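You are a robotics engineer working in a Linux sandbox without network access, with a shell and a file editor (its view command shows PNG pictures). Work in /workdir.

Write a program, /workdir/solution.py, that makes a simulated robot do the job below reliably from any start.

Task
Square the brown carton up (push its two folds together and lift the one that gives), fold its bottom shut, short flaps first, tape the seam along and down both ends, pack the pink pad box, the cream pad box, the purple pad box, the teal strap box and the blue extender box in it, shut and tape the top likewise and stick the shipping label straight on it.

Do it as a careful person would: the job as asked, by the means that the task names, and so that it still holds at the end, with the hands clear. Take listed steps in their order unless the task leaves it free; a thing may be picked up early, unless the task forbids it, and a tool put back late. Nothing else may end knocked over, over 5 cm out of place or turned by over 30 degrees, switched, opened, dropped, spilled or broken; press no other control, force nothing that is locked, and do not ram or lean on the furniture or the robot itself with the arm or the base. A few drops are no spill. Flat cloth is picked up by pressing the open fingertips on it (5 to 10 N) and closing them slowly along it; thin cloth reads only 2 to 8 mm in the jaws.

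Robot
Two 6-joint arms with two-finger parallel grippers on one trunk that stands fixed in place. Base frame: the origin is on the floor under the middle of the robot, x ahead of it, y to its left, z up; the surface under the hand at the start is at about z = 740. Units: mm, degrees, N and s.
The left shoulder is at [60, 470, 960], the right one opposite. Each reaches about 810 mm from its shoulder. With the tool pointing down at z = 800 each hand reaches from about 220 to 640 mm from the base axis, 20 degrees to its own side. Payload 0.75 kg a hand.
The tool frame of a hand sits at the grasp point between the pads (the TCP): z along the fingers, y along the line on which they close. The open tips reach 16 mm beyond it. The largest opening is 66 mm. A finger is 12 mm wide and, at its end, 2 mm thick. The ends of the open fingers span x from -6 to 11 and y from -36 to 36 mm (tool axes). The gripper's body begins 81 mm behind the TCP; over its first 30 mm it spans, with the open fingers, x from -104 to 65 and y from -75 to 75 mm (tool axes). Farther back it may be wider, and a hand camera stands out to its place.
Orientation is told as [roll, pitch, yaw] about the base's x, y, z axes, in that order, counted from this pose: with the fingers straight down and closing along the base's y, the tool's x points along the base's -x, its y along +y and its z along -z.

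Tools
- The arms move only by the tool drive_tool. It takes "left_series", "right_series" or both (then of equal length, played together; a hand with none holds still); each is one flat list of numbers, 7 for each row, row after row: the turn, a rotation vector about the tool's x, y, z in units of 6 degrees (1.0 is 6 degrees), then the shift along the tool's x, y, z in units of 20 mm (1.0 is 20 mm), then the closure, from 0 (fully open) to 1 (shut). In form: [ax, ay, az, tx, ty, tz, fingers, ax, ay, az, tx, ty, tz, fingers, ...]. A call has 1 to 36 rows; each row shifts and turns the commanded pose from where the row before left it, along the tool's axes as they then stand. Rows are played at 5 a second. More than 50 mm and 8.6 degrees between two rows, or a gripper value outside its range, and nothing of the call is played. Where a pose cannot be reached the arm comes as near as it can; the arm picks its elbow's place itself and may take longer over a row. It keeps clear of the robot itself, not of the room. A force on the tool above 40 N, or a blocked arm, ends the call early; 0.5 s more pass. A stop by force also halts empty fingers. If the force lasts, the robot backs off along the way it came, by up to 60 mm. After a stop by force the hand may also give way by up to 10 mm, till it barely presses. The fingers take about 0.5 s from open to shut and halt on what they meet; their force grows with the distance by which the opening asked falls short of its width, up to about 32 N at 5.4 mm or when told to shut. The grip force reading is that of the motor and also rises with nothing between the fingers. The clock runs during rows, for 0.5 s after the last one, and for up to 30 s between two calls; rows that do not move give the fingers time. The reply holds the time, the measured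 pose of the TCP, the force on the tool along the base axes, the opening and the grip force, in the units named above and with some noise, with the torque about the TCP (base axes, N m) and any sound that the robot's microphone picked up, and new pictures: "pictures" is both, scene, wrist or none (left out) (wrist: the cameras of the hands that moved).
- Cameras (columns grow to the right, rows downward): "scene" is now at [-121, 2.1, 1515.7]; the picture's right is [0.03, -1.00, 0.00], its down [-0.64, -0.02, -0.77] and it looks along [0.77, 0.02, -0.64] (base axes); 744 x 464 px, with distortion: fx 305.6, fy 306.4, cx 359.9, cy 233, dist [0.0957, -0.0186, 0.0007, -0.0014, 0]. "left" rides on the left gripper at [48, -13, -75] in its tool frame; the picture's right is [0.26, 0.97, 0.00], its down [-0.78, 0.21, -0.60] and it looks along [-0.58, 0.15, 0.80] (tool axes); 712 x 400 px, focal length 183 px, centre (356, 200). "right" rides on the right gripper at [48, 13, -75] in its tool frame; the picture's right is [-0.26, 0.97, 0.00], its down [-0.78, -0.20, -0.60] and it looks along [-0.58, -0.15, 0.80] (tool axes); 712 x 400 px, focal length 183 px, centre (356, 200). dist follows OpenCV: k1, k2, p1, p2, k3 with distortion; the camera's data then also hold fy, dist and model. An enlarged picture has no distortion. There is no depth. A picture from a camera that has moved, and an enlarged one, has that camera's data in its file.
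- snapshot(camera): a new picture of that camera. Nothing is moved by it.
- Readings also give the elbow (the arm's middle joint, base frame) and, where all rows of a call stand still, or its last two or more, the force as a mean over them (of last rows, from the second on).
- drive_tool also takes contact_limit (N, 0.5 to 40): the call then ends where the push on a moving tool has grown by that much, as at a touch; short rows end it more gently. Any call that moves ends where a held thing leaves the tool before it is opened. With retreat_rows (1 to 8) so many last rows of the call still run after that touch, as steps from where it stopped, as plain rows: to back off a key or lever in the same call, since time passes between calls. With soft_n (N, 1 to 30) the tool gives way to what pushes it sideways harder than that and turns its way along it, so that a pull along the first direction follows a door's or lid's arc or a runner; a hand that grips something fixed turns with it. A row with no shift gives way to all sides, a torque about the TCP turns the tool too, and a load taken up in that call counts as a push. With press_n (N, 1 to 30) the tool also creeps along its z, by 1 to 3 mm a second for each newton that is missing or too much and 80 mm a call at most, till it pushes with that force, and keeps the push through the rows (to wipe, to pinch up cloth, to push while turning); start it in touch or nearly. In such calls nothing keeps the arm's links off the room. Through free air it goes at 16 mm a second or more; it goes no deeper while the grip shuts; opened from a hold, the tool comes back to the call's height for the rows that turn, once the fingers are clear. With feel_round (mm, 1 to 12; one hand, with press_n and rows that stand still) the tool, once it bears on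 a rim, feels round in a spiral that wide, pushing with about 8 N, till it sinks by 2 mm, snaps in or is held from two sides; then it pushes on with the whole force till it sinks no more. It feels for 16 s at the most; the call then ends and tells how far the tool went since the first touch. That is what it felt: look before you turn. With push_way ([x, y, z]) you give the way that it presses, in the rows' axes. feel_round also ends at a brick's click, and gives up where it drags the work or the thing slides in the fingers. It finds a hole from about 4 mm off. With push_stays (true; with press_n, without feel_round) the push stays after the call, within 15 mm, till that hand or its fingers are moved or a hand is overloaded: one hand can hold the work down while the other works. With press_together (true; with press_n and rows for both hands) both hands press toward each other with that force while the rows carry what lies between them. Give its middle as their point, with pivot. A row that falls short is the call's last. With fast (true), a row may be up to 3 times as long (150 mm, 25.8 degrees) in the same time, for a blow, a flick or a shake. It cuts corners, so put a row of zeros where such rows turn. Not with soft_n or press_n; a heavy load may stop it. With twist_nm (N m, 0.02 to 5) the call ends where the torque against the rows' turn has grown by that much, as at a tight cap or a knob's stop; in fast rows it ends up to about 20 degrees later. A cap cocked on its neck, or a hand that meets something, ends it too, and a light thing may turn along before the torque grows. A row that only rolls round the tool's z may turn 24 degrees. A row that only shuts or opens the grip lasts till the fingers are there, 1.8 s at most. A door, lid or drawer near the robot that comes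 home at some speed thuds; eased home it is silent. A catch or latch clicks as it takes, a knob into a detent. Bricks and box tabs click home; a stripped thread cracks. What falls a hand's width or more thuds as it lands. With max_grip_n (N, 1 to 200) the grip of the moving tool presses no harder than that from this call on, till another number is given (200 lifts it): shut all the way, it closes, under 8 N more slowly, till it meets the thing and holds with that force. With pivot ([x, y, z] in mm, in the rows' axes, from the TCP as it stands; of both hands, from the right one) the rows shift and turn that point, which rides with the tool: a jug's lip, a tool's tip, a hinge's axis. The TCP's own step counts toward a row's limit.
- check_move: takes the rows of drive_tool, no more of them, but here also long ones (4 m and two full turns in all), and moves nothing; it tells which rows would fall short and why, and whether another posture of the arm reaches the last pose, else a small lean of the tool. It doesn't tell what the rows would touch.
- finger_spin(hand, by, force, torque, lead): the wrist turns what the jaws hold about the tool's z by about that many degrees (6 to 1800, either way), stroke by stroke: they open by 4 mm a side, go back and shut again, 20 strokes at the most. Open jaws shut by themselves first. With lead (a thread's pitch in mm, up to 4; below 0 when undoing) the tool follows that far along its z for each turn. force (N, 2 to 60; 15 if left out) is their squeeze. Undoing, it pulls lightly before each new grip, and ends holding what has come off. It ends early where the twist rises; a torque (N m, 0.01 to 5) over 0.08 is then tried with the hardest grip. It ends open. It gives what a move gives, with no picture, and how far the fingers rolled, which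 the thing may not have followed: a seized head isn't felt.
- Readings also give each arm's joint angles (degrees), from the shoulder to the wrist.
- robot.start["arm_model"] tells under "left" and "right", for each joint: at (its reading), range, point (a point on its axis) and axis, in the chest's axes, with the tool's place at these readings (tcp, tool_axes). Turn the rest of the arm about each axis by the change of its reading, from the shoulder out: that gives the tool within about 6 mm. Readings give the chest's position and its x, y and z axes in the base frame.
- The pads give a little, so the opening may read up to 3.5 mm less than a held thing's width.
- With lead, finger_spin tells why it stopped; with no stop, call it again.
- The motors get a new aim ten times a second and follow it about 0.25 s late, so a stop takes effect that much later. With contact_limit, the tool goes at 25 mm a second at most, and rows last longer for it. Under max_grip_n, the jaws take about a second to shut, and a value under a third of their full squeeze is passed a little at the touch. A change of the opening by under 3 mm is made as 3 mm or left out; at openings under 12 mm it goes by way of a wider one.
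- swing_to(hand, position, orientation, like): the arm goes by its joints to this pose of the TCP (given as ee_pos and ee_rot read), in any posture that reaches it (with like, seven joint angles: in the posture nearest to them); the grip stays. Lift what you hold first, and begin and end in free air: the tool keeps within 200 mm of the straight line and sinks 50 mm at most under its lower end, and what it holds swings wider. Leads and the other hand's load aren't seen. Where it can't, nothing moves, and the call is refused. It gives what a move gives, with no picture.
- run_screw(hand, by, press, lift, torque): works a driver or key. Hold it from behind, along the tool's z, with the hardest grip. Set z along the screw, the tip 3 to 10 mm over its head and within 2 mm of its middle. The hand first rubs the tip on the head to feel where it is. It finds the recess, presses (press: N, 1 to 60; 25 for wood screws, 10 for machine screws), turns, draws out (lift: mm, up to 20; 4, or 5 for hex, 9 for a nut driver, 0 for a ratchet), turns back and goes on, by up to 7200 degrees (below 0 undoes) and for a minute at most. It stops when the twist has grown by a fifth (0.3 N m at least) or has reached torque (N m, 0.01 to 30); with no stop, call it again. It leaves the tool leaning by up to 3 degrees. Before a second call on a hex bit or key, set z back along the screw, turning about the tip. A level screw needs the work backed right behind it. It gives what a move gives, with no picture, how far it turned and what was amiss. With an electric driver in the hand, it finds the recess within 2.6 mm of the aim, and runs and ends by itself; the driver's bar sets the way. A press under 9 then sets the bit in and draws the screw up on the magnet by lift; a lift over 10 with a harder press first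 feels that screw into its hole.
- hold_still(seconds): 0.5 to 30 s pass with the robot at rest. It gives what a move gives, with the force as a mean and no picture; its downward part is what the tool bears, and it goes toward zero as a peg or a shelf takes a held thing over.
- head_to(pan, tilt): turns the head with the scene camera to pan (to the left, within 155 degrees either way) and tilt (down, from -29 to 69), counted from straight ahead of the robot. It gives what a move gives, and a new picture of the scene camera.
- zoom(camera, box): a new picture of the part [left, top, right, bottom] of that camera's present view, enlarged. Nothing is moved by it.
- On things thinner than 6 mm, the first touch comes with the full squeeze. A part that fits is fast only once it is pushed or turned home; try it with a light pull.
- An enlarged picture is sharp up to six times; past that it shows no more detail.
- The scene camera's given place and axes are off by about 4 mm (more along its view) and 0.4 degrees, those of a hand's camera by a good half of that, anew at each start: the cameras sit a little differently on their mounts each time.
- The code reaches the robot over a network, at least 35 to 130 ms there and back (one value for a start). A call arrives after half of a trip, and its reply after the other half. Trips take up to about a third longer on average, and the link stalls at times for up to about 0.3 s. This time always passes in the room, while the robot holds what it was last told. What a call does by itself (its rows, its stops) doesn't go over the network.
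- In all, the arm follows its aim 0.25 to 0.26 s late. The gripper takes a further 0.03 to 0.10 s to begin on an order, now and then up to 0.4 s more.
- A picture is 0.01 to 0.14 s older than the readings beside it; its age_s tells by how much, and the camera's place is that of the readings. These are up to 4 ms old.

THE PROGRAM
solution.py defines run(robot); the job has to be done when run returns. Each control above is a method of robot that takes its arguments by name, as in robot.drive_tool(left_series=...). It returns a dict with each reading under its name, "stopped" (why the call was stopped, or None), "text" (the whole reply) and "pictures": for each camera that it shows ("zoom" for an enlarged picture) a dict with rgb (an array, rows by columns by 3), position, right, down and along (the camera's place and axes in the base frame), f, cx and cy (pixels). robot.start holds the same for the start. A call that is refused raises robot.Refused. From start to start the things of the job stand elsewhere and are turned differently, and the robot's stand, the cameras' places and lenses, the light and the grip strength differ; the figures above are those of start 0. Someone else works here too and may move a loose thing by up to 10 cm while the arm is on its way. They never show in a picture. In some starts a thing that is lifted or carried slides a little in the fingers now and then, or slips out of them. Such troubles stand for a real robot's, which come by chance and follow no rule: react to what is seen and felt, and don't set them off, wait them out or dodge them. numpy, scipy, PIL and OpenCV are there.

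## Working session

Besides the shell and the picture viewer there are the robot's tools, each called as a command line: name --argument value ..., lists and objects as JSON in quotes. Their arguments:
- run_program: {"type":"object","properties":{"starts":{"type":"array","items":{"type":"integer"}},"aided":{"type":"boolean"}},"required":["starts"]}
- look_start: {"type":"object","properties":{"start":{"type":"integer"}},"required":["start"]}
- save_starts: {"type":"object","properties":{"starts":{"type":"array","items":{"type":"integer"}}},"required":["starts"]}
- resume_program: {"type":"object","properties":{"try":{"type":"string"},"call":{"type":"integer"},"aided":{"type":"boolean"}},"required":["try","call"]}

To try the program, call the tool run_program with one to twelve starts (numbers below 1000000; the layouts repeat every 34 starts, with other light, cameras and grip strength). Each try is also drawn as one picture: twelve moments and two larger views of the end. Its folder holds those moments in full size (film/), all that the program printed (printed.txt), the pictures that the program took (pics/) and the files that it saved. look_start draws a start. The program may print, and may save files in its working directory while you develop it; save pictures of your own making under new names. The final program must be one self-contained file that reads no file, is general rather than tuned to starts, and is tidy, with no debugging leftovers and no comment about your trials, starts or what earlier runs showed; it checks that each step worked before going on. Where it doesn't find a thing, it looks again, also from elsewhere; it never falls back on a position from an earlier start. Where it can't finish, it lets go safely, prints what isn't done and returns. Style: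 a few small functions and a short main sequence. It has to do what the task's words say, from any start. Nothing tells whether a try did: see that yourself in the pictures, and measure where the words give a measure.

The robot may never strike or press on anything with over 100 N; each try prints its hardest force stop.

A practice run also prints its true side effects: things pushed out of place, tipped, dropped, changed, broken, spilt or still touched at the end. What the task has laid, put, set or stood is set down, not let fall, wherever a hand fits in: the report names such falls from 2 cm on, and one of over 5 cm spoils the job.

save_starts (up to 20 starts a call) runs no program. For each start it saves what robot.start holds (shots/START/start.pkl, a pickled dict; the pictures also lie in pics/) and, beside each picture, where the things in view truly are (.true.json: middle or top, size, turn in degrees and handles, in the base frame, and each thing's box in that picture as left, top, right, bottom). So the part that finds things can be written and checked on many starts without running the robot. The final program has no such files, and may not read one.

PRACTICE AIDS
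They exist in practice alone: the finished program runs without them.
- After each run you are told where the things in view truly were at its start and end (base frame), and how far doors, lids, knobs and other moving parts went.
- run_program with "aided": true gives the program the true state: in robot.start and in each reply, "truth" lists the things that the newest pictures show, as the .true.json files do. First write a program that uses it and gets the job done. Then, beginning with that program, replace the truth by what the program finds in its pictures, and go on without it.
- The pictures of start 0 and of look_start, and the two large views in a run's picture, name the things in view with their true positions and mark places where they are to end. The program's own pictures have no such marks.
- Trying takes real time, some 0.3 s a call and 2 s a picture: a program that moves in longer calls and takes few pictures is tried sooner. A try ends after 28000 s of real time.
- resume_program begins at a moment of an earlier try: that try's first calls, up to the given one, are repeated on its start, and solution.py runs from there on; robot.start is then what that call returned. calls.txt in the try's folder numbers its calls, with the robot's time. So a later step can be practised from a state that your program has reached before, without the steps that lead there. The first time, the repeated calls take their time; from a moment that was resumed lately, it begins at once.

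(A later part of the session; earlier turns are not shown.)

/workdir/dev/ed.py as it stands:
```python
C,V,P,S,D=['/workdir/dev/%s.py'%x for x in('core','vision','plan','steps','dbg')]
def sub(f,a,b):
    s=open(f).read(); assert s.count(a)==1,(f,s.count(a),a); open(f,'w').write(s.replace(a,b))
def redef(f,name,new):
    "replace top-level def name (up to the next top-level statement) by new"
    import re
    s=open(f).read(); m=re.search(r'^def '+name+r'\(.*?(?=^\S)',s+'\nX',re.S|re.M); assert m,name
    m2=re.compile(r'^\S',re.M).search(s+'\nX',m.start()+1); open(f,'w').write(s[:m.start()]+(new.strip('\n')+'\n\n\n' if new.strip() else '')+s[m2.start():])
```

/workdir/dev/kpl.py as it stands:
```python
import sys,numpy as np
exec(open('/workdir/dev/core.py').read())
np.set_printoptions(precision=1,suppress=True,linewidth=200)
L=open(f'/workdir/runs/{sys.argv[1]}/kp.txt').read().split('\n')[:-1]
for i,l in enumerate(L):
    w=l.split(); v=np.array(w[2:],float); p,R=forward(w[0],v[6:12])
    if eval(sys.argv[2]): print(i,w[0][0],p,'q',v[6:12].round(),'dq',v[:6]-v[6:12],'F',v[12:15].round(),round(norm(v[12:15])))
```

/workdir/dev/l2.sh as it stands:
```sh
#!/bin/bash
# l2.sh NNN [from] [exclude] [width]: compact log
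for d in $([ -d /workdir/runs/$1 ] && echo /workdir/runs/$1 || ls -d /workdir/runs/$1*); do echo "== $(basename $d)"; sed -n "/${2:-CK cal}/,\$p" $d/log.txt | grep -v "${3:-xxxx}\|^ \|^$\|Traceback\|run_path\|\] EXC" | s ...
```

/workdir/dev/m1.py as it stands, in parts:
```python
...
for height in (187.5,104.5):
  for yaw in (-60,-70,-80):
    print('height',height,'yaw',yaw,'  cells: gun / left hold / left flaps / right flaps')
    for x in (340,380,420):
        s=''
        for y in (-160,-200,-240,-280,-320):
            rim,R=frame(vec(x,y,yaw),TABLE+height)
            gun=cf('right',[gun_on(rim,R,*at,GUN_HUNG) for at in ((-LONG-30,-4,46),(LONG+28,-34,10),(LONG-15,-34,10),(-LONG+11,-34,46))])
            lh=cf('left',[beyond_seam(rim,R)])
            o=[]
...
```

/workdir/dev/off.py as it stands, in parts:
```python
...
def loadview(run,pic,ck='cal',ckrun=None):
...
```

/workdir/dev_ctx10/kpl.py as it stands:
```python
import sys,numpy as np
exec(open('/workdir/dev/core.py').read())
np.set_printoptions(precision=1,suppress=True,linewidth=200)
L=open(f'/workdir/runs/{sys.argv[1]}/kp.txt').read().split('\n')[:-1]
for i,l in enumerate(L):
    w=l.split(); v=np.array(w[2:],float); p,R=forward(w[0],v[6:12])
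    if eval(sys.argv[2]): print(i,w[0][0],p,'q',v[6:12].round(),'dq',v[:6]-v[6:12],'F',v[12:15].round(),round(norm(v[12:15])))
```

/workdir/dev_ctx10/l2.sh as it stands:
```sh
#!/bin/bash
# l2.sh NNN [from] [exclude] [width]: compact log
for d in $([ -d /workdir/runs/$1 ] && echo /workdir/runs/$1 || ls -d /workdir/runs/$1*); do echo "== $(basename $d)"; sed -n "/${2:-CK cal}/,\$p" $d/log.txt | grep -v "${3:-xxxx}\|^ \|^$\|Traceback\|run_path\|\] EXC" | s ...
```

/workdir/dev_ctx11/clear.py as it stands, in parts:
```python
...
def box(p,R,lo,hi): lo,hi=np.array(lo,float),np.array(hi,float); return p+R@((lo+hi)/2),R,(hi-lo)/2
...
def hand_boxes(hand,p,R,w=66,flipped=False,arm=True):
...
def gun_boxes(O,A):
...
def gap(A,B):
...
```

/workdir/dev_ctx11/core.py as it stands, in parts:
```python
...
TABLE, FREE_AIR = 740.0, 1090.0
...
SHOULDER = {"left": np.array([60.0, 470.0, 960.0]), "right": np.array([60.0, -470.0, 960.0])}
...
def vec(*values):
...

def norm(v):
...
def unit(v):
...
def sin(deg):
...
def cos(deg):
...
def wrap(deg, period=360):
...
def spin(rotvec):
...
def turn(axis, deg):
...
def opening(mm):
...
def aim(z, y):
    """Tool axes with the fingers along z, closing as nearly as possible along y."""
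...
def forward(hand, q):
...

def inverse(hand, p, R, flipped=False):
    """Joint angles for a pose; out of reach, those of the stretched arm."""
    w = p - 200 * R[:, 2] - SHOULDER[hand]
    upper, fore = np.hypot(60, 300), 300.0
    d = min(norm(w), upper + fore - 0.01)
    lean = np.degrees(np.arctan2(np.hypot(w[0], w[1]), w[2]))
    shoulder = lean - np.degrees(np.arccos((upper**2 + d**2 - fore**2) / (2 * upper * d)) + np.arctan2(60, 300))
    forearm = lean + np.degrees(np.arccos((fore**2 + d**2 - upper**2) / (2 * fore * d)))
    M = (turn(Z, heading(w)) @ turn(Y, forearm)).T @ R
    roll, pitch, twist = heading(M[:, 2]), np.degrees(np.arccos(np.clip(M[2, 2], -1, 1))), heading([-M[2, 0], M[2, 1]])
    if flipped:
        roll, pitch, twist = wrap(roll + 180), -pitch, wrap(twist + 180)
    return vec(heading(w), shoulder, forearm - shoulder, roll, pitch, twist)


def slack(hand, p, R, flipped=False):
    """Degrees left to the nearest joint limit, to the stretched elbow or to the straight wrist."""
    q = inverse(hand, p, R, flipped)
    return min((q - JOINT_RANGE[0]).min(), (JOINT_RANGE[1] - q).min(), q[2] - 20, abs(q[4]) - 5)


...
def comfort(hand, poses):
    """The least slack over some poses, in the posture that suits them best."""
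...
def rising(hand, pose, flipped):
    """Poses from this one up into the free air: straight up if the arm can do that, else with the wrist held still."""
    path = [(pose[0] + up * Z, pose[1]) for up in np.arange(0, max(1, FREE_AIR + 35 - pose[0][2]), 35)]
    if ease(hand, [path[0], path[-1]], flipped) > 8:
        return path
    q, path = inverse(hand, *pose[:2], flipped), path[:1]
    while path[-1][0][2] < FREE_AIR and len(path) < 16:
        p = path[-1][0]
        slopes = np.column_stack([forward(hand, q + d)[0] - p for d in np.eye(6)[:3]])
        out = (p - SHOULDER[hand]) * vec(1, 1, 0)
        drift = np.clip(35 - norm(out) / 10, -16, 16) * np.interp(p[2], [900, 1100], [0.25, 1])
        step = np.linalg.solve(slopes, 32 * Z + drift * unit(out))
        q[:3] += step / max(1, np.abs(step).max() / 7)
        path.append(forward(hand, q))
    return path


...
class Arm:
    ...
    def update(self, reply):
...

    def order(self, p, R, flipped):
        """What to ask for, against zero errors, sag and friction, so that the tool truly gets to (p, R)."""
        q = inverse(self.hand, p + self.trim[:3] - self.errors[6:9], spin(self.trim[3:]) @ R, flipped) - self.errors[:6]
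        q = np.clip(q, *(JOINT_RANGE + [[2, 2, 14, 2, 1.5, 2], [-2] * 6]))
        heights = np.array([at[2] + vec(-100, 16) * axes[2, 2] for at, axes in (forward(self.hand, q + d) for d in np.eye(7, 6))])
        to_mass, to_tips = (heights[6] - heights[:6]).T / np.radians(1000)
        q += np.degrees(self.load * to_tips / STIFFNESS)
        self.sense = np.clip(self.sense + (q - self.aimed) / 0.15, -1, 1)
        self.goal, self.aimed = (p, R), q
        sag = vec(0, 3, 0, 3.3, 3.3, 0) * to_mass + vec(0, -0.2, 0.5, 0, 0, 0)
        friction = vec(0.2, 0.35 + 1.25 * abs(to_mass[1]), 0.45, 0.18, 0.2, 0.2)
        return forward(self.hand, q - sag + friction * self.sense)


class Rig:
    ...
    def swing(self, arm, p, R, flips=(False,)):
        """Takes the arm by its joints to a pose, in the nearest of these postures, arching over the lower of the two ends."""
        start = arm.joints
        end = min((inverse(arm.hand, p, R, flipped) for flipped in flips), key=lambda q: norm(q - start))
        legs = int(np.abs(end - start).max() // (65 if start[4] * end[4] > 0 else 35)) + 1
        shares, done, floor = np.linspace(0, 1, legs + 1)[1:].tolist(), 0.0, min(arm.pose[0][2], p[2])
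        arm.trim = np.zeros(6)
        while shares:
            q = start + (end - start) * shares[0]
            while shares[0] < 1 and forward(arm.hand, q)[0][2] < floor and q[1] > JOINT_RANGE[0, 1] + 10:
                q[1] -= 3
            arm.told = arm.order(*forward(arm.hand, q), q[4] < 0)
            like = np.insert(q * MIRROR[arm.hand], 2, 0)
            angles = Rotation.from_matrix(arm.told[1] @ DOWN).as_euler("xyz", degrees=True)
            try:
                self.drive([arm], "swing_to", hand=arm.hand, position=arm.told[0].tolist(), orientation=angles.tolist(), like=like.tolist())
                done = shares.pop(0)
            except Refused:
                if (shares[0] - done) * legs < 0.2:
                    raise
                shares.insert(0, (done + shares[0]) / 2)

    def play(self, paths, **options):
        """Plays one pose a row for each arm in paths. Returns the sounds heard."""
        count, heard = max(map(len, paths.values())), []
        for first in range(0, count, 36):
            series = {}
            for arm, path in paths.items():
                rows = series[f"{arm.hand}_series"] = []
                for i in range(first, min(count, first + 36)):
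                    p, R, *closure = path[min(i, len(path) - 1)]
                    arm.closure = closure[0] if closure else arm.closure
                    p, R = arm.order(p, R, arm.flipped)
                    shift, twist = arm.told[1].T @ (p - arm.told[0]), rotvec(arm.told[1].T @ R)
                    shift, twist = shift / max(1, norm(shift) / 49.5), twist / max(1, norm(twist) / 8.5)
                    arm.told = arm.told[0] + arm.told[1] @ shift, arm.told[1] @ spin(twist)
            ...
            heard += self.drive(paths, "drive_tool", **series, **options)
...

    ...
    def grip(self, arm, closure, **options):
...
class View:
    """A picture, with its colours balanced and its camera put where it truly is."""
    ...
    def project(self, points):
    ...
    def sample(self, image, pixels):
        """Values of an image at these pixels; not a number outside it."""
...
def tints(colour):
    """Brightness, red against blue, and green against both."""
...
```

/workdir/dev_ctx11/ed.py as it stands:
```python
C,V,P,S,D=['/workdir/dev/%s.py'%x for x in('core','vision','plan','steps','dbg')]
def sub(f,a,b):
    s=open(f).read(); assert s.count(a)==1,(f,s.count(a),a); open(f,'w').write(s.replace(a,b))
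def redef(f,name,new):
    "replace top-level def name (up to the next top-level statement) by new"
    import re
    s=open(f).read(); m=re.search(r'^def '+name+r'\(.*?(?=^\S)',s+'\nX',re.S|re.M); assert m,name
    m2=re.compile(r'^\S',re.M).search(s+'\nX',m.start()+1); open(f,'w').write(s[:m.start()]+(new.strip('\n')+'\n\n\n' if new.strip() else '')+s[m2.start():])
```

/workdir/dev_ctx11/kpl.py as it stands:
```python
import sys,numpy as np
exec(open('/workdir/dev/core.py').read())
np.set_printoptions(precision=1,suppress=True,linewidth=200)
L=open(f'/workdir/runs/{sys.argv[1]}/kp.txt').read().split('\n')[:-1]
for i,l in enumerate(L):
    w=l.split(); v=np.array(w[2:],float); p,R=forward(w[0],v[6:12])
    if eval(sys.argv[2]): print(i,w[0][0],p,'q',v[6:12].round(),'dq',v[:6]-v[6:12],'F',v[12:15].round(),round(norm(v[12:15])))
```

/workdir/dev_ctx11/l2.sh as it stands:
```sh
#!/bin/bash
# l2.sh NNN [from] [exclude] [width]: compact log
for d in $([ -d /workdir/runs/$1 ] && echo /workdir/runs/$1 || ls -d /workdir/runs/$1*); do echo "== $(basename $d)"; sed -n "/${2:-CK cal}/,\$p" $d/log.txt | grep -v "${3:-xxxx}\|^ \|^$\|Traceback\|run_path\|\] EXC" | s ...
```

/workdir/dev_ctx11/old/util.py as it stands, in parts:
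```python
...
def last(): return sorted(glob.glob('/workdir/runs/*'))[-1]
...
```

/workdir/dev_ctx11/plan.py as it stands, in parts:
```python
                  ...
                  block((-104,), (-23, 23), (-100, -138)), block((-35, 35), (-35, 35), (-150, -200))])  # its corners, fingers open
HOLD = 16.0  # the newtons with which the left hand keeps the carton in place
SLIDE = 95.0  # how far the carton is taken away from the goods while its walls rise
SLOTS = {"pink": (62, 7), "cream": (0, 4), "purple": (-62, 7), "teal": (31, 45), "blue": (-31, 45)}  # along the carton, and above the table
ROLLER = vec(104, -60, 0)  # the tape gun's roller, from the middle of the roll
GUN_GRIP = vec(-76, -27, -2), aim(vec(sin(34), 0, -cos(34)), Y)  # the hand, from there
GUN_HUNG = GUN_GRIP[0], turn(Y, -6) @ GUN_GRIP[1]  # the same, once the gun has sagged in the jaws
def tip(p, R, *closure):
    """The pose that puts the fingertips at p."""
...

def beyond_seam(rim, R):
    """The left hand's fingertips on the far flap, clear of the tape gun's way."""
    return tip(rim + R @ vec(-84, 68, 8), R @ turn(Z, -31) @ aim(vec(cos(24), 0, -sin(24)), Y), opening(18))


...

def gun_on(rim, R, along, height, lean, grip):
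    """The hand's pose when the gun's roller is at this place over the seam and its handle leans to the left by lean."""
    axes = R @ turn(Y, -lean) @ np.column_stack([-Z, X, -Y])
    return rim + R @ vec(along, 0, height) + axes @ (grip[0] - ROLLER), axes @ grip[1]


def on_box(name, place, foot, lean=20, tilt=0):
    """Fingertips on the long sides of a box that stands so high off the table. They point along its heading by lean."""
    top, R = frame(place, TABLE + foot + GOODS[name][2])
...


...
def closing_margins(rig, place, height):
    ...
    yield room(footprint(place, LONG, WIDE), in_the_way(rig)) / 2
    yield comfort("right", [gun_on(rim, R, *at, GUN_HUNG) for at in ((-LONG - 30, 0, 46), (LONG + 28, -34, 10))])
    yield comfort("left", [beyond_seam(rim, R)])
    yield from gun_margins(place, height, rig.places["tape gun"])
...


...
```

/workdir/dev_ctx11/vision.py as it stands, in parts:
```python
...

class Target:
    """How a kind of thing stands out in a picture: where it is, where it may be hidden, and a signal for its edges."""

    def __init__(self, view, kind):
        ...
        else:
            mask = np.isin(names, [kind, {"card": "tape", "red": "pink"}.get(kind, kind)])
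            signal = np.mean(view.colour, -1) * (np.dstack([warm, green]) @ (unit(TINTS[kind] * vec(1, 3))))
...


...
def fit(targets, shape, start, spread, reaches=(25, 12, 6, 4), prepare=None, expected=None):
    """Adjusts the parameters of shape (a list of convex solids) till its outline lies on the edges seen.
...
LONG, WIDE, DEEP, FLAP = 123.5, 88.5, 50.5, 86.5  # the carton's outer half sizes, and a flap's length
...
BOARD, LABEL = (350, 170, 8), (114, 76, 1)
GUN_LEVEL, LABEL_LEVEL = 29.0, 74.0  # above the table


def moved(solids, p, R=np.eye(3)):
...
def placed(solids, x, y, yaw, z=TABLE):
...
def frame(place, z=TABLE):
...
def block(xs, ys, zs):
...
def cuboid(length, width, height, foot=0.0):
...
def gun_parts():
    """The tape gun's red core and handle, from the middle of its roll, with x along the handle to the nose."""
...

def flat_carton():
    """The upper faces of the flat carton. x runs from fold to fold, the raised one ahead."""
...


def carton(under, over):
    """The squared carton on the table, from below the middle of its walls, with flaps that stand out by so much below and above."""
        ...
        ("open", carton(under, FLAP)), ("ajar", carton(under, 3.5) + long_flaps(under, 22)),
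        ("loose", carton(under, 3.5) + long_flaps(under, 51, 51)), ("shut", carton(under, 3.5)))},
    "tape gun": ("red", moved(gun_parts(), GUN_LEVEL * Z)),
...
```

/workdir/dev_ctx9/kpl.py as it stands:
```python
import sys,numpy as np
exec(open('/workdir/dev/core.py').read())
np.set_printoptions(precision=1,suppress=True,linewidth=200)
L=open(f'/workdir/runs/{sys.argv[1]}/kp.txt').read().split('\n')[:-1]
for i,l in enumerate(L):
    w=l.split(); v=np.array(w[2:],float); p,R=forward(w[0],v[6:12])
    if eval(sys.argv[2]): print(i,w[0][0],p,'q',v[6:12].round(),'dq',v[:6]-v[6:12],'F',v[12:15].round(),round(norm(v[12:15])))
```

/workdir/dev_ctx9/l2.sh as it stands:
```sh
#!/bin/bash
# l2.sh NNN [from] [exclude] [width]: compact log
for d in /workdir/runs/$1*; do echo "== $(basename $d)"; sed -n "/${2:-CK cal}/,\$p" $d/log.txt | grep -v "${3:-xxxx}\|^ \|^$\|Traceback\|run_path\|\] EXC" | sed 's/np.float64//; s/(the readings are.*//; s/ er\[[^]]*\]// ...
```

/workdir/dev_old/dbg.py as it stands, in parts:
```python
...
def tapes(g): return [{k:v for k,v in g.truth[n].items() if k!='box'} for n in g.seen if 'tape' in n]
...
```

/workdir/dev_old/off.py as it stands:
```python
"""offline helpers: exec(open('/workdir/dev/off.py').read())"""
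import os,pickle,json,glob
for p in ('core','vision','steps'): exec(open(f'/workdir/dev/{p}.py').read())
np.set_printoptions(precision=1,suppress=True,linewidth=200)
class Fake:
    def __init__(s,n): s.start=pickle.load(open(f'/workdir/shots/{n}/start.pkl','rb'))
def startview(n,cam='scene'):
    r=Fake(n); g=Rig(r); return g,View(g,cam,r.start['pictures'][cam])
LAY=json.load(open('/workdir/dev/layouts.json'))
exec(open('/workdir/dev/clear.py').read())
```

```bash
cd /workdir && python3 - <<'EOF'
exec(open('dev/ed.py').read())
redef(P,'gun_on','''def gun_on(rim, R, along, height, lean, grip):
    """The hand's pose when the gun's roller is at this place over the seam and its handle leans to the left by lean.

    Toward the ends the gun is turned a little, which keeps the hand within easy reach.
    """
    axes = R @ turn(Z, -SWERVE * np.clip(along / 110, -1, 1)) @ turn(Y, -lean) @ np.column_stack([-Z, X, -Y])
    return rim + R @ vec(along, 0, height) + axes @ (grip[0] - ROLLER), axes @ grip[1]
''')
sub(P,"HOLD = 16.0","SWERVE = 8.0\nHOLD = 16.0")
EOF
cat > dev/m5.py <<'EOF'
exec(open('/workdir/dev/off.py').read())
def reach(hand,p,R): return 606-norm(p-200*R[:,2]-SHOULDER[hand])
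rim,R=frame(vec(385,-220,-78),TABLE+104.5)
G=[gun_on(rim,R,*at,GUN_HUNG) for at in ((-80,12,12),(-115,12,12),(-136,8,25),(-150,-4,46),(-136,-34,46),(-164,-30,36),(-164,70,30))]
B=[]
for P in G:
    b=hand_boxes('right',*P,22,True); O=P[0]-P[1]@GUN_HUNG[1].T@GUN_HUNG[0]; b.update(gun_boxes(O,P[1]@GUN_HUNG[1].T)); B.append(b)
for x,y,h,pitch,roll in ((-84,68,-31,24,0),(-100,72,-31,24,0),(-100,72,-24,24,0),(-100,72,-18,24,0),(-100,72,-18,24,90),(-100,72,-12,24,90),(-100,72,-18,24,-90),(-100,72,-24,24,-90),(-100,72,-24,15,0),(-100,72,-20,24,45),(-100,72,-20,24,-45)):
    p=tip(rim+R@vec(x,y,8),R@turn(Z,h)@aim(vec(cos(pitch),0,-sin(pitch)),Y)@turn(Z,roll))
    q=min((inverse('left',*p,f) for f in (False,True)),key=lambda q:abs(q[3])+abs(q[5]))
    L=hand_boxes('left',*p,0); C={'c':box(rim,R,(-LONG,-WIDE,-100),(LONG,WIDE,1))}
    print((x,y,h,pitch,roll),'reach',round(reach('left',*p)),q.round(),min(gap(L,b) for b in B),gap({k:v for k,v in L.items() if 'finger' not in k},C)[:2])
EOF
python3 dev/m5.py
```

```text
(-84, 68, -31, 24, 0) reach 7 [-43.  72.  29. -68.  64.  91.] (16, 'rail', 'roll135') (43, 'cube')
(-100, 72, -31, 24, 0) reach 18 [-42.  67.  39. -71.  63.  97.] (22, 'rail', 'roll135') (59, 'cube')
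(-100, 72, -24, 24, 0) reach 40 [-43.  60.  53. -76.  54. 102.] (9, 'rail', 'roll0') (59, 'cube')
(-100, 72, -18, 24, 0) reach 57 [-44.  56.  61.  98. -47. -74.] (-1, 'rail', 'roll135') (60, 'cube')
(-100, 72, -18, 24, 90) reach 57 [-44.  56.  61.  98. -47.  16.] (-5, 'd405', 'roll45') (63, 'cube')
(-100, 72, -12, 24, 90) reach 72 [-45.  53.  68.  92. -40.  20.] (-11, 'd405', 'roll90') (63, 'cube')
(-100, 72, -18, 24, -90) reach 57 [-44.  56.  61. -82.  47.  16.] (2, 'cube', 'roll135') (68, 'cube')
(-100, 72, -24, 24, -90) reach 40 [-43.  60.  53. -76.  54.  12.] (11, 'cube', 'roll135') (69, 'cube')
(-100, 72, -24, 15, 0) reach 43 [-42.  62.  55.  91. -57. -67.] (15, 'rail', 'roll135') (58, 'cube')
(-100, 72, -20, 24, 45) reach 51 [-44.  57.  59. 100. -49. -31.] (-7, 'd405', 'roll45') (59, 'cube')
(-100, 72, -20, 24, -45) reach 51 [-44.  57.  59. -80.  49.  59.] (1, 'rail', 'roll135') (65, 'cube')
```

```bash
cd /workdir && ls runs/080_start21/pics | grep "^2[2-8][0-9].*png" | tr '\n' ' '; ls runs/080_start15/pics | grep "^\(8[89]\|9[0-3]\)[0-9].*png" | tr '\n' ' '; cat > dev/m6.py <<'EOF'
exec(open('/workdir/dev/off.py').read())
import sys
def seam(v,place,h):
    rim,R=frame(place,TABLE+h); xs=np.arange(-20,100,4); ys=np.arange(-20,20,.25)
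    L=v.sample(tints(v.colour)[0],v.project(rim+block(xs,ys,(0,))@R.T).reshape(len(xs),-1,2))
    r=np.minimum(L[:,:-20],L[:,20:])-L[:,10:-10]; return round(float(np.median(ys[10:-10][np.nan_to_num(r).argmax(1)])),1)
for run,pic,pl,h in (('081_start27','315',(386,-220.5,-75.5),187.5),('080_start27','310',(383,-220,-75.6),187.5),('080_start27','321',(383,-220,-75.6),187.5),('080_start27','339',(383,-220,-75.6),187.5),*eval(sys.argv[1])):
    g,j=loadview(run,pic+'_zoom','turn_bottom_up' if run[:3]=='080' else 'wall'); v=View(g,'scene',j); t=Target(v,'card')
    lid=lambda p: placed(cuboid(2*LONG,2*WIDE,1,h),*p); out=[]
    for d in ((0,0,0),(12,0,0),(-12,0,0),(0,14,3),(0,-14,-3)):
        p,(m,)=fit([t],lid,vec(*pl)+d,[8,8,3],(30,15,8,4)); out.append(f'{p} {m:.2f}')
    print(run,pic,*out,'seam',seam(v,p,h))
EOF
python3 dev/m6.py "[]"
```

```text
229_zoom.png 239_zoom.png 240_zoom.png 251_zoom.png 269_zoom.png 896_zoom.png 906_zoom.png 907_zoom.png 908_zoom.png 912_left.png 919_right.png 923_scene.png 934_zoom.png 935_zoom.png 081_start27 315 [ 385.6 -220.6  -75.9] 0.45 [ 385.6 -220.6  -75.9] 0.45 [ 385.6 -220.6  -75.8] 0.44 [ 385.6 -220.5  -75.8] 0.45 [ 385.6 -220.6  -75.9] 0.45 seam 1.5
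080_start27 310 [ 384.5 -217.9  -75.4] 0.45 [ 384.5 -217.9  -75.4] 0.45 [ 384.4 -217.9  -75.4] 0.45 [ 384.5 -217.9  -75.4] 0.44 [ 384.5 -217.9  -75.4] 0.45 seam 1.8
080_start27 321 [ 384.6 -217.7  -75.3] 0.45 [ 384.6 -217.7  -75.4] 0.45 [ 384.5 -217.6  -75.3] 0.46 [ 384.6 -217.6  -75.3] 0.45 [ 384.6 -217.7  -75.4] 0.45 seam 1.8
080_start27 339 [ 384.8 -218.6  -76. ] 0.32 [ 384.8 -218.6  -75.9] 0.31 [ 384.8 -218.6  -76. ] 0.33 [ 384.8 -218.3  -75.8] 0.32 [ 384.9 -218.8  -76. ] 0.31 seam 1.5
```

```bash
cd /workdir && ls runs/080_start15/pics | grep "^8[2-7][0-9].*png" | tr '\n' ' '; echo; python3 dev/m6.py "[('080_start21',p,(385,-221,-75.5),187.5) for p in ('240','251','269')]+[('080_start15',p,(369,-264,-76),104.5) for p in [f.split('/')[-1][:3] for f in sorted(glob.glob('/workdir/runs/080_start15/pics/8[4-8]*zoom.png'))][-3:]]" | tail -6
```

```text
821_zoom.png 829_zoom.png 837_zoom.png 838_zoom.png 847_zoom.png 848_zoom.png 865_zoom.png 
080_start21 240 [ 386.2 -218.9  -75.1] 0.42 [ 386.2 -218.9  -75.1] 0.41 [ 386.1 -218.9  -75.1] 0.40 [ 386.2 -218.9  -75. ] 0.41 [ 386.1 -219.   -75.1] 0.42 seam 1.2
080_start21 251 [ 387.  -218.6  -75.1] 0.34 [ 387.1 -218.6  -75.1] 0.34 [ 387.  -218.6  -75.1] 0.34 [ 386.9 -218.5  -75. ] 0.34 [ 387.2 -218.9  -75.3] 0.33 seam 1.2
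080_start21 269 [ 385.3 -219.8  -75.7] 0.30 [ 385.3 -219.8  -75.8] 0.31 [ 385.3 -219.8  -75.8] 0.31 [ 385.3 -219.6  -75.6] 0.30 [ 385.3 -219.9  -75.8] 0.30 seam 2.0
080_start15 847 [ 370.7 -262.1  -76.5] 0.41 [ 370.7 -262.1  -76.5] 0.42 [ 370.7 -262.1  -76.5] 0.41 [ 370.6 -262.   -76.4] 0.42 [ 370.7 -262.2  -76.5] 0.41 seam 1.8
080_start15 848 [ 370.4 -261.8  -76.5] 0.40 [ 370.5 -261.8  -76.6] 0.40 [ 370.3 -261.8  -76.5] 0.40 [ 370.3 -261.5  -76.4] 0.41 [ 370.5 -262.   -76.6] 0.41 seam 1.8
080_start15 865 [ 370.5 -261.5  -76.2] 0.34 [ 370.5 -261.5  -76.2] 0.34 [ 370.5 -261.5  -76.2] 0.34 [ 370.4 -261.5  -76.2] 0.34 [ 370.5 -261.6  -76.2] 0.34 seam 1.8
```

```bash
cd /workdir && dev/l2.sh 080_start23 "CK square_up" "press \|skew\|where\|lying" 200 | sed 's/C(old) None None tilt None//' | head -24; grep -h "best" runs/080_start{3,15,21,27}/log.txt | grep "[0-9]\. .*-[5-9][05]\.\]" | cut -c1-60 | tr '\n' ' '
```

```text
== 080_start23
[100] CK square_up t=129.1 
[100] best 6 [380. -220. -75.]
[101] locate carton with its bottom open scene [377.8 -95.6 -89.4] score 0.63 match 0.26
[123] down  L p[407.1 -70.3 875.5] e[8. 5.8 -1.4] F[-13. 22. 9.] w43.9 R p[486.2 -341.2 878.4] e[4.7 -11.3 1.5] F[-7. -11. 6.] w43.7
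[139] locate carton with its bottom open scene [393.3 -222.2 -70.4] score 0.83 match 0.91
[139] CK turn_bottom_up t=184.5 
[140] locate carton with its bottom open scene [393. -221.5 -71. ] score 0.83 match 0.89
[140] locate carton with its bottom loose scene [393.8 -222.4 -70.5] score 0.54 match 0.44
[140] locate carton with its bottom shut scene [393.8 -222.5 -70.5] score 0.54 match 0.56
[141] locate carton with its bottom open scene [392.8 -222.1 -70.6] score 0.85 match 0.92
[150] locate carton with its bottom open scene [393. -221.5 -71.1] score 0.79 match 0.85
[152] short 
[159] rolled 
[164] behind 
[165] far 
[170] locate carton with its bottom ajar scene [387.1 -225.5 -72.9] score 0.71 match 0.52
[174] round 
[185] held  L p[360.3 -155.2 943.6] e[0.5 0.2 -2. ] F[-1. -1. 20.] w66 R p[220.4 -399.7 1100.6] e[0.4 0.3 0.6] F[7. 3. 5.] w0
[185] CK held_bottom t=266.5 
[186] locate carton with its bottom shut scene [382.8 -226.4 -73.8] score 0.65 match 0.46
[187] locate tape gun scene [525.2 -417.2 3.8] score 0.51 match 0.67
[191] locate tape gun scene [525.6 -417.9 3.5] score 0.48 match 0.66
[200] ! drive_tool ["right hand out of reach, approached as far as the arm can: row 3 (row 3: the arm can't take that pose from this posture; short by 16 mm and 1 degrees)"]
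[103]   best 6 [ 380. -220.  -75.] [293]   best 6 [ 380. -200.  -75.] [327]   best 6 [ 380. -200.  -75.] [115]   best 6 [ 380. -220.  -75.] [308]   best 6 [ 360. -240.  -75.] [341]   best 6 [ 360. -240.  -75.] [98]   best 6 [ 380. -220.  -75.] [420]   best 0 [ 360. -260.  -75.] [452]   best 0 [ 360. -260.  -75.] [165]   best 6 [ 380. -220.  -75.] 
```

```bash
cd /workdir && sed -n '/^\[191\]/,/^\[235\]/p' runs/080_start23/log.txt | grep -v locate | sed 's/C(old) None None tilt None//; s/right hand out of reach, approached as far as the arm can//' | cut -c1-200 | head -8; python3 dev/kpl.py 080_start23 "w[0]=='right' and i<260" | awk '$1>=178 && $1<=196' | cut -c1-130
```

```text
[200]   ! drive_tool [": row 3 (row 3: the arm can't take that pose from this posture; short by 16.0 mm and 1.0 degrees)"]
[200] FAILED tape_seam a move was cut short: out of reach 
[200]   where L p[ 360.6 -154.9  943.4] e[ 0.8  0.5 -2.1] er[ 0.3 -0.1 -0.2] F[-0.  1. 20.] w66.0 R p[ 451.8 -451.3  831. ] e[0. 0. 0.] er[0. 0. 0.] F[  2.  -5. -12.] w21.8
[221]   ! drive_tool [": row 1 (row 1: the arm can't take that pose from this posture; short by 16.0 mm and 1.0 degrees)"]
[221] FAILED tape_seam a move was cut short: out of reach 
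[221]   where L p[ 360.6 -154.9  943.4] e[ 0.8  0.5 -2.1] er[ 0.4 -0.  -0.3] F[-0.  2. 20.] w66.0 R p[ 453.3 -450.1  835.4] e[0. 0. 0.] er[0. 0. 0.] F[-8. -0.  3.] w45.8
[235]   ! drive_tool [": row 1 (row 1: the arm can't take that pose from this posture; short by 15.0 mm and 1.0 degrees)"]
178 r [ 452.3 -435.8  768.1] q [  4.  23. 136.  -7. -13.   6.] dq [-0.2 -0.6 -0.4 -0.3 -0.3  0.4] F [-7. -2. -0.] 7
179 r [ 444.6 -438.7  799.2] q [  4.  16. 136. -16.  -4.  14.] dq [-0.  -2.5 -0.3  3.3 -0.7 -2.9] F [  3.  -2. -15.] 16
180 r [ 450.4 -441.8  829.3] q [  4.  10. 136. -43.   0.  42.] dq [ -0.2 -25.4 -19.1  50.3  41.7 -48.9] F [  2.  -5. -12.] 14
181 r [ 418.  -445.5 1130.4] q [  4. -36. 139.  -0.  -0.  -2.] dq [  0.3   1.   -1.   69.9  -0.1 -69.5] F [  3.  -1. -12.] 13
182 r [ 423.  -439.5 1105.7] q [  4. -33. 144.  -7. -11.   5.] dq [-0.1 -0.1 -0.3  0.6 -1.1 -0.4] F [-1. -0.  4.] 4
183 r [ 449.4 -438.3  822.9] q [  4.  12. 140.  -7. -11.   5.] dq [-0.1 -0.4 -0.8 -0.5 -0.4  0.8] F [-10.  -2.   1.] 11
184 r [ 452.4 -435.3  767.6] q [  4.  25. 139.  -5. -24.   3.] dq [-0.2  0.2 -0.6 -0.5 -0.5  0.6] F [-9.  0. 10.] 14
185 r [ 453.  -434.3  767.3] q [  4.  25. 139.  -6. -24.   4.] dq [-0.  -0.  -0.5  0.7 -0.2 -0.5] F [-6.  1.  9.] 11
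186 r [ 444.6 -437.   796.8] q [  4.  17. 141.  -6. -19.   4.] dq [-0.2 -2.   0.2 -0.9  0.2  0.6] F [  8.   1. -10.] 13
187 r [ 444.  -437.2  797. ] q [  4.  17. 141.  -6. -19.   5.] dq [-0.1 -1.9  0.2 -0.4 -0.1  0.3] F [  7.  -0. -11.] 13
188 r [ 438.8 -439.4  824. ] q [  4.  11. 142.  -8. -13.   6.] dq [-0.1 -1.8  0.1 -0.   0.2 -0. ] F [ 8.  1. -9.] 13
189 r [ 416.  -440.1 1112.8] q [  4. -35. 145.  -8. -13.   7.] dq [ 0.  -1.1 -0.6  1.7 -0.5 -1.6] F [ 2.  1. -7.] 7
190 r [ 397.3 -419.2 1103.3] q [ 10. -38. 137.  -9.  15.   8.] dq [ 0.5 -1.  -1.  -1.5  0.4  1.7] F [ 3. -1. -8.] 8
191 r [ 351.4 -410.3 1101.5] q [ 15. -41. 129.  -8.  44.   8.] dq [ 0.3 -0.7 -1.1 -0.1  0.5  0. ] F [ 3.  0. -8.] 8
192 r [ 281.9 -409.5 1110.3] q [ 20. -44. 121.  -6.  72.   8.] dq [ 0.  -0.8 -0.9  0.4  0.3 -0.2] F [ 2. -1. -6.] 7
193 r [ 224.1 -407.6 1099.4] q [ 25. -34. 113.  -4. 101.   7.] dq [ 0.4  0.4 -0.9 -0.   0.6  0.2] F [-4. -4. -8.] 10
194 r [ 332.7 -370.9 1096.9] q [ 15. -39. 126.   9.  51.  -9.] dq [-0.2 -0.9  0.   0.3 -0.5 -0. ] F [7. 4. 7.] 11
195 r [ 427.8 -441.3 1089.4] q [  4. -31. 139.  20.   2. -22.] dq [-0.2  0.1  0.2  4.2 -0.8 -4.2] F [ 0. -1.  6.] 6
196 r [ 451.7 -440.5  837.5] q [  4.   9. 135.  24.   1. -26.] dq [-0.2  0.4 -1.2  3.8  0.1 -3.8] F [-10.   0.   4.] 10
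```

```bash
cd /workdir && python3 - <<'EOF'
exec(open('dev/ed.py').read())
# --- core: singularity-tolerant following, reach clamp
sub(C,'''def inverse(hand, p, R, flipped=False):
    """Joint angles for a pose; out of reach, those of the stretched arm."""''','''def inverse(hand, p, R, flipped=False, reach=605.9):
    """Joint angles for a pose; where the wrist would be beyond reach, those of the stretched arm."""''')
sub(C,"d = min(norm(w), upper + fore - 0.01)","d = min(norm(w), reach)")
sub(C,'''def slack(hand''','''def shifted(hand, q, by):
    """The change of the first three joints that shifts the tool by so much."""
    return np.linalg.solve(np.column_stack([forward(hand, q + d)[0] - forward(hand, q)[0] for d in np.eye(6)[:3]]), by)


def next_joints(hand, p, R, last):
    """Joint angles for a pose close to the last ones. Where a straight wrist would make the forearm spin, the tool stays a little turned."""
    q = min((inverse(hand, p, R, flipped, 602) for flipped in (False, True)), key=lambda q: abs(wrap(q[3] - last[3])))
    q = last + wrap(q - last)
    excess = q[3] - np.clip(q[3], last[3] - 3 * abs(q[4]), last[3] + 3 * abs(q[4]))
    if excess and q[2] > 40:
        q[3:] = q[3] - excess, q[4] * cos(excess), q[5] + excess
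        q[:3] += shifted(hand, q, p - forward(hand, q)[0])
    return q


def slack(hand''')
sub(C,'''        slopes = np.column_stack([forward(hand, q + d)[0] - p for d in np.eye(6)[:3]])
''','')
sub(C,"step = np.linalg.solve(slopes, 32 * Z + drift * unit(out))","step = shifted(hand, q, 32 * Z + drift * unit(out))")
sub(C,'''    def order(self, p, R, flipped):
        """What to ask for, against zero errors, sag and friction, so that the tool truly gets to (p, R)."""
        q = inverse(self.hand, p + self.trim[:3] - self.errors[6:9], spin(self.trim[3:]) @ R, flipped) - self.errors[:6]
''','''    def order(self, p, R, near):
        """What to ask for, against zero errors, sag and friction, so that the tool truly gets to (p, R) in a posture near that one."""
        q = next_joints(self.hand, p + self.trim[:3] - self.errors[6:9], spin(self.trim[3:]) @ R, near + self.errors[:6]) - self.errors[:6]
''')
sub(C,"arm.order(*forward(arm.hand, q), q[4] < 0)","arm.order(*forward(arm.hand, q), q - arm.errors[:6])")
sub(C,"arm.order(p, R, arm.flipped)","arm.order(p, R, arm.aimed)")
# --- vision
sub(V,'''def flat_carton():''','''def whole_gun():
    """The same with the roll and the tape that runs from it round the roller."""
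    def arc(x, y, radius, angles):
        return np.array([(x + radius * cos(a), y + radius * sin(a), z) for a in angles for z in (-22, 26)])
    roller = arc(*ROLLER[:2], 13, range(206, 341, 15))
    return [arc(0, 0, 54, range(0, 360, 15)), gun_parts()[1], np.vstack([arc(0, 0, 54, [26]), roller[:2]]), roller]


def flat_carton():''')
sub(V,'''GUN_LEVEL, LABEL_LEVEL = 29.0, 74.0  # above the table
''','''GUN_LEVEL, LABEL_LEVEL = 29.0, 74.0  # above the table
ROLLER = vec(104, -60, 0)  # the tape gun's roller, from the middle of the roll
''')
sub(P,'''ROLLER = vec(104, -60, 0)  # the tape gun's roller, from the middle of the roll
GUN_GRIP = vec(-76, -27, -2), aim(vec(sin(34), 0, -cos(34)), Y)  # the hand, from there''','''GUN_GRIP = vec(-76, -27, -2), aim(vec(sin(34), 0, -cos(34)), Y)  # the hand, from the middle of the tape gun's roll''')
sub(V,'''mask = np.isin(names, [kind, {"card": "tape", "red": "pink"}.get(kind, kind)])''','''mask = np.isin(names, [kind, *KINDRED.get(kind, ())])''')
sub(V,'''

class Target:''','''KINDRED = {"card": ("tape",), "red": ("pink",), "tape": ("card", "red", "pink")}


class Target:''')
sub(V,'''("shut", carton(under, 3.5)))},''','''("shut", carton(under, 1)))},''')
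# --- plan
redef(P,'beyond_seam','''def beyond_seam(rim, R):
    """The left hand's fingertips on the far flap, clear of the tape gun's way."""
    return tip(rim + R @ vec(-98, 70, 8), R @ turn(Z, -27) @ aim(vec(cos(19), 0, -sin(19)), Y), opening(18))
''')
sub(P,'''def on_box(''','''def stroke(rim, R, grip):
    """The corners of the hand's way when it tapes."""
    stops = (LONG + 40, 40, 16), (LONG + 28, -30, 16), (LONG - 4, 22, 12), (-100, 12, 12), (-LONG - 28, -4, 46), (-LONG - 12, -32, 46)
    return [gun_on(rim, R, *at, grip) for at in stops]


def on_box(''')
sub(P,'''    yield comfort("right", [gun_on(rim, R, *at, GUN_HUNG) for at in ((-LONG - 30, 0, 46), (LONG + 28, -34, 10))])
''','''    yield comfort("right", stroke(rim, R, GUN_HUNG))
    yield inverse("right", *stroke(rim, R, GUN_HUNG)[4])[2] - 35
''')
EOF
python3 - <<'EOF'
import re
s=open('/workdir/dev/m1.py').read()
s=s.replace("[gun_on(rim,R,*at,GUN_HUNG) for at in ((-LONG-30,-4,46),(LONG+28,-34,10),(LONG-15,-34,10),(-LONG+11,-34,46))]","stroke(rim,R,GUN_HUNG)").replace("(-60,-70,-80)","(-64,-72,-80)").replace("(340,380,420)","(340,380)").replace("(-160,-200,-240,-280,-320)","(-160,-190,-220,-250,-280)")
open('/workdir/dev/m1.py','w').write(s)
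EOF
python3 dev/m1.py
```

```text
height 187.5 yaw -64   cells: gun / left hold / left flaps / right flaps
340  |  23:6n  39:5n  26:5n  12:5f |  18:5f  36:5n  27:5n  10:5f |  19:5f  34:5n  21:3n   8:5f |  14:4f  30:2n   3:3n   6:5f |   5:4f  26:2n -15:3n   4:5f
380  |  20:5f  37:2n  22:5n   6:5f |  22:5f  33:2n  23:5n   5:5f |  18:4f  30:2n  13:3n   3:5f |  11:4f  26:2n  -5:3n   2:5f |   3:4f  21:2n -23:3n  -0:5f
height 187.5 yaw -72   cells: gun / left hold / left flaps / right flaps
340  |  -0:3n  35:2n  17:5n  19:5f |  19:3n  32:2n  17:5n  16:5f |  23:6n  28:2n  17:5n  14:5f |  15:5f  24:2n   5:3n  12:5f |  17:5f  19:2n -13:3n   9:5f
380  |  -1:3n  30:2n  13:5n  14:5f |  17:3n  27:2n  13:5n  13:5f |  19:6n  23:2n  12:3n  10:5f |  20:5f  18:2n  -6:3n   8:5f |  16:4f  11:2n -23:3n   6:5f
height 187.5 yaw -80   cells: gun / left hold / left flaps / right flaps
340  | -23:3n  28:2n   9:5n  25:5f |  -4:3n  25:2n   8:5n  23:5f |  14:3n  20:2n   7:5n  20:5f |  29:6n  15:2n   2:3n  17:5f |  21:6n   4:3n -16:3n  14:5f
380  | -26:3n  22:2n   5:5n  22:5f |  -7:3n  18:2n   3:5n  20:5f |  11:3n  12:2n   3:5n  17:5f |  25:6n   0:3n -10:3n  15:5f |  18:6n -14:3n -27:3n  12:5f
height 104.5 yaw -64   cells: gun / left hold / left flaps / right flaps
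340  |  28:5n  30:2n  19:5n  22:5f |  24:5n  27:2n  24:5n  20:5f |  20:5n  24:2n  20:2n  18:5f |  15:5f  21:2n  12:2n  17:6n |  10:4f  17:2n  -6:3n  18:6n
380  |  24:5n  27:2n  22:5n  17:5f |  20:5n  24:2n  22:2n  15:5f |  16:5n  20:2n  16:2n  14:5f |  11:5f  17:2n   3:3n  12:5f |   7:4f  12:2n -15:3n  12:6n
height 104.5 yaw -72   cells: gun / left hold / left flaps / right flaps
340  |  15:3n  25:2n  17:5n  28:5f |  28:2n  23:2n  21:5n  26:5f |  31:5n  19:2n  20:5n  24:5f |  26:5n  15:2n  12:2n  22:5f |  20:5f  10:2n  -5:3n  21:6n
380  |  14:3n  21:2n  19:5n  24:5f |  28:2n  18:2n  17:5n  22:5f |  26:5n  14:2n  15:2n  21:5f |  21:5n   9:2n   2:3n  18:5f |  16:5f   3:2n -16:3n  16:5f
height 104.5 yaw -80   cells: gun / left hold / left flaps / right flaps
340  |  -9:3n  19:2n  14:4f  30:4f |  10:3n  16:2n  16:5n  30:4f |  27:2n  12:2n  13:5n  30:4f |  33:2n   6:2n  10:5n  27:5f |  32:5n  -1:2n  -8:3n  26:6n
380  | -12:3n  14:2n  14:5f  29:4f |   7:3n  10:2n  12:5n  29:4f |  25:2n   4:2n   9:5n  27:5f |  31:5n  -5:2n  -2:3n  25:5f |  26:5n -14:3n -19:3n  22:5f
```

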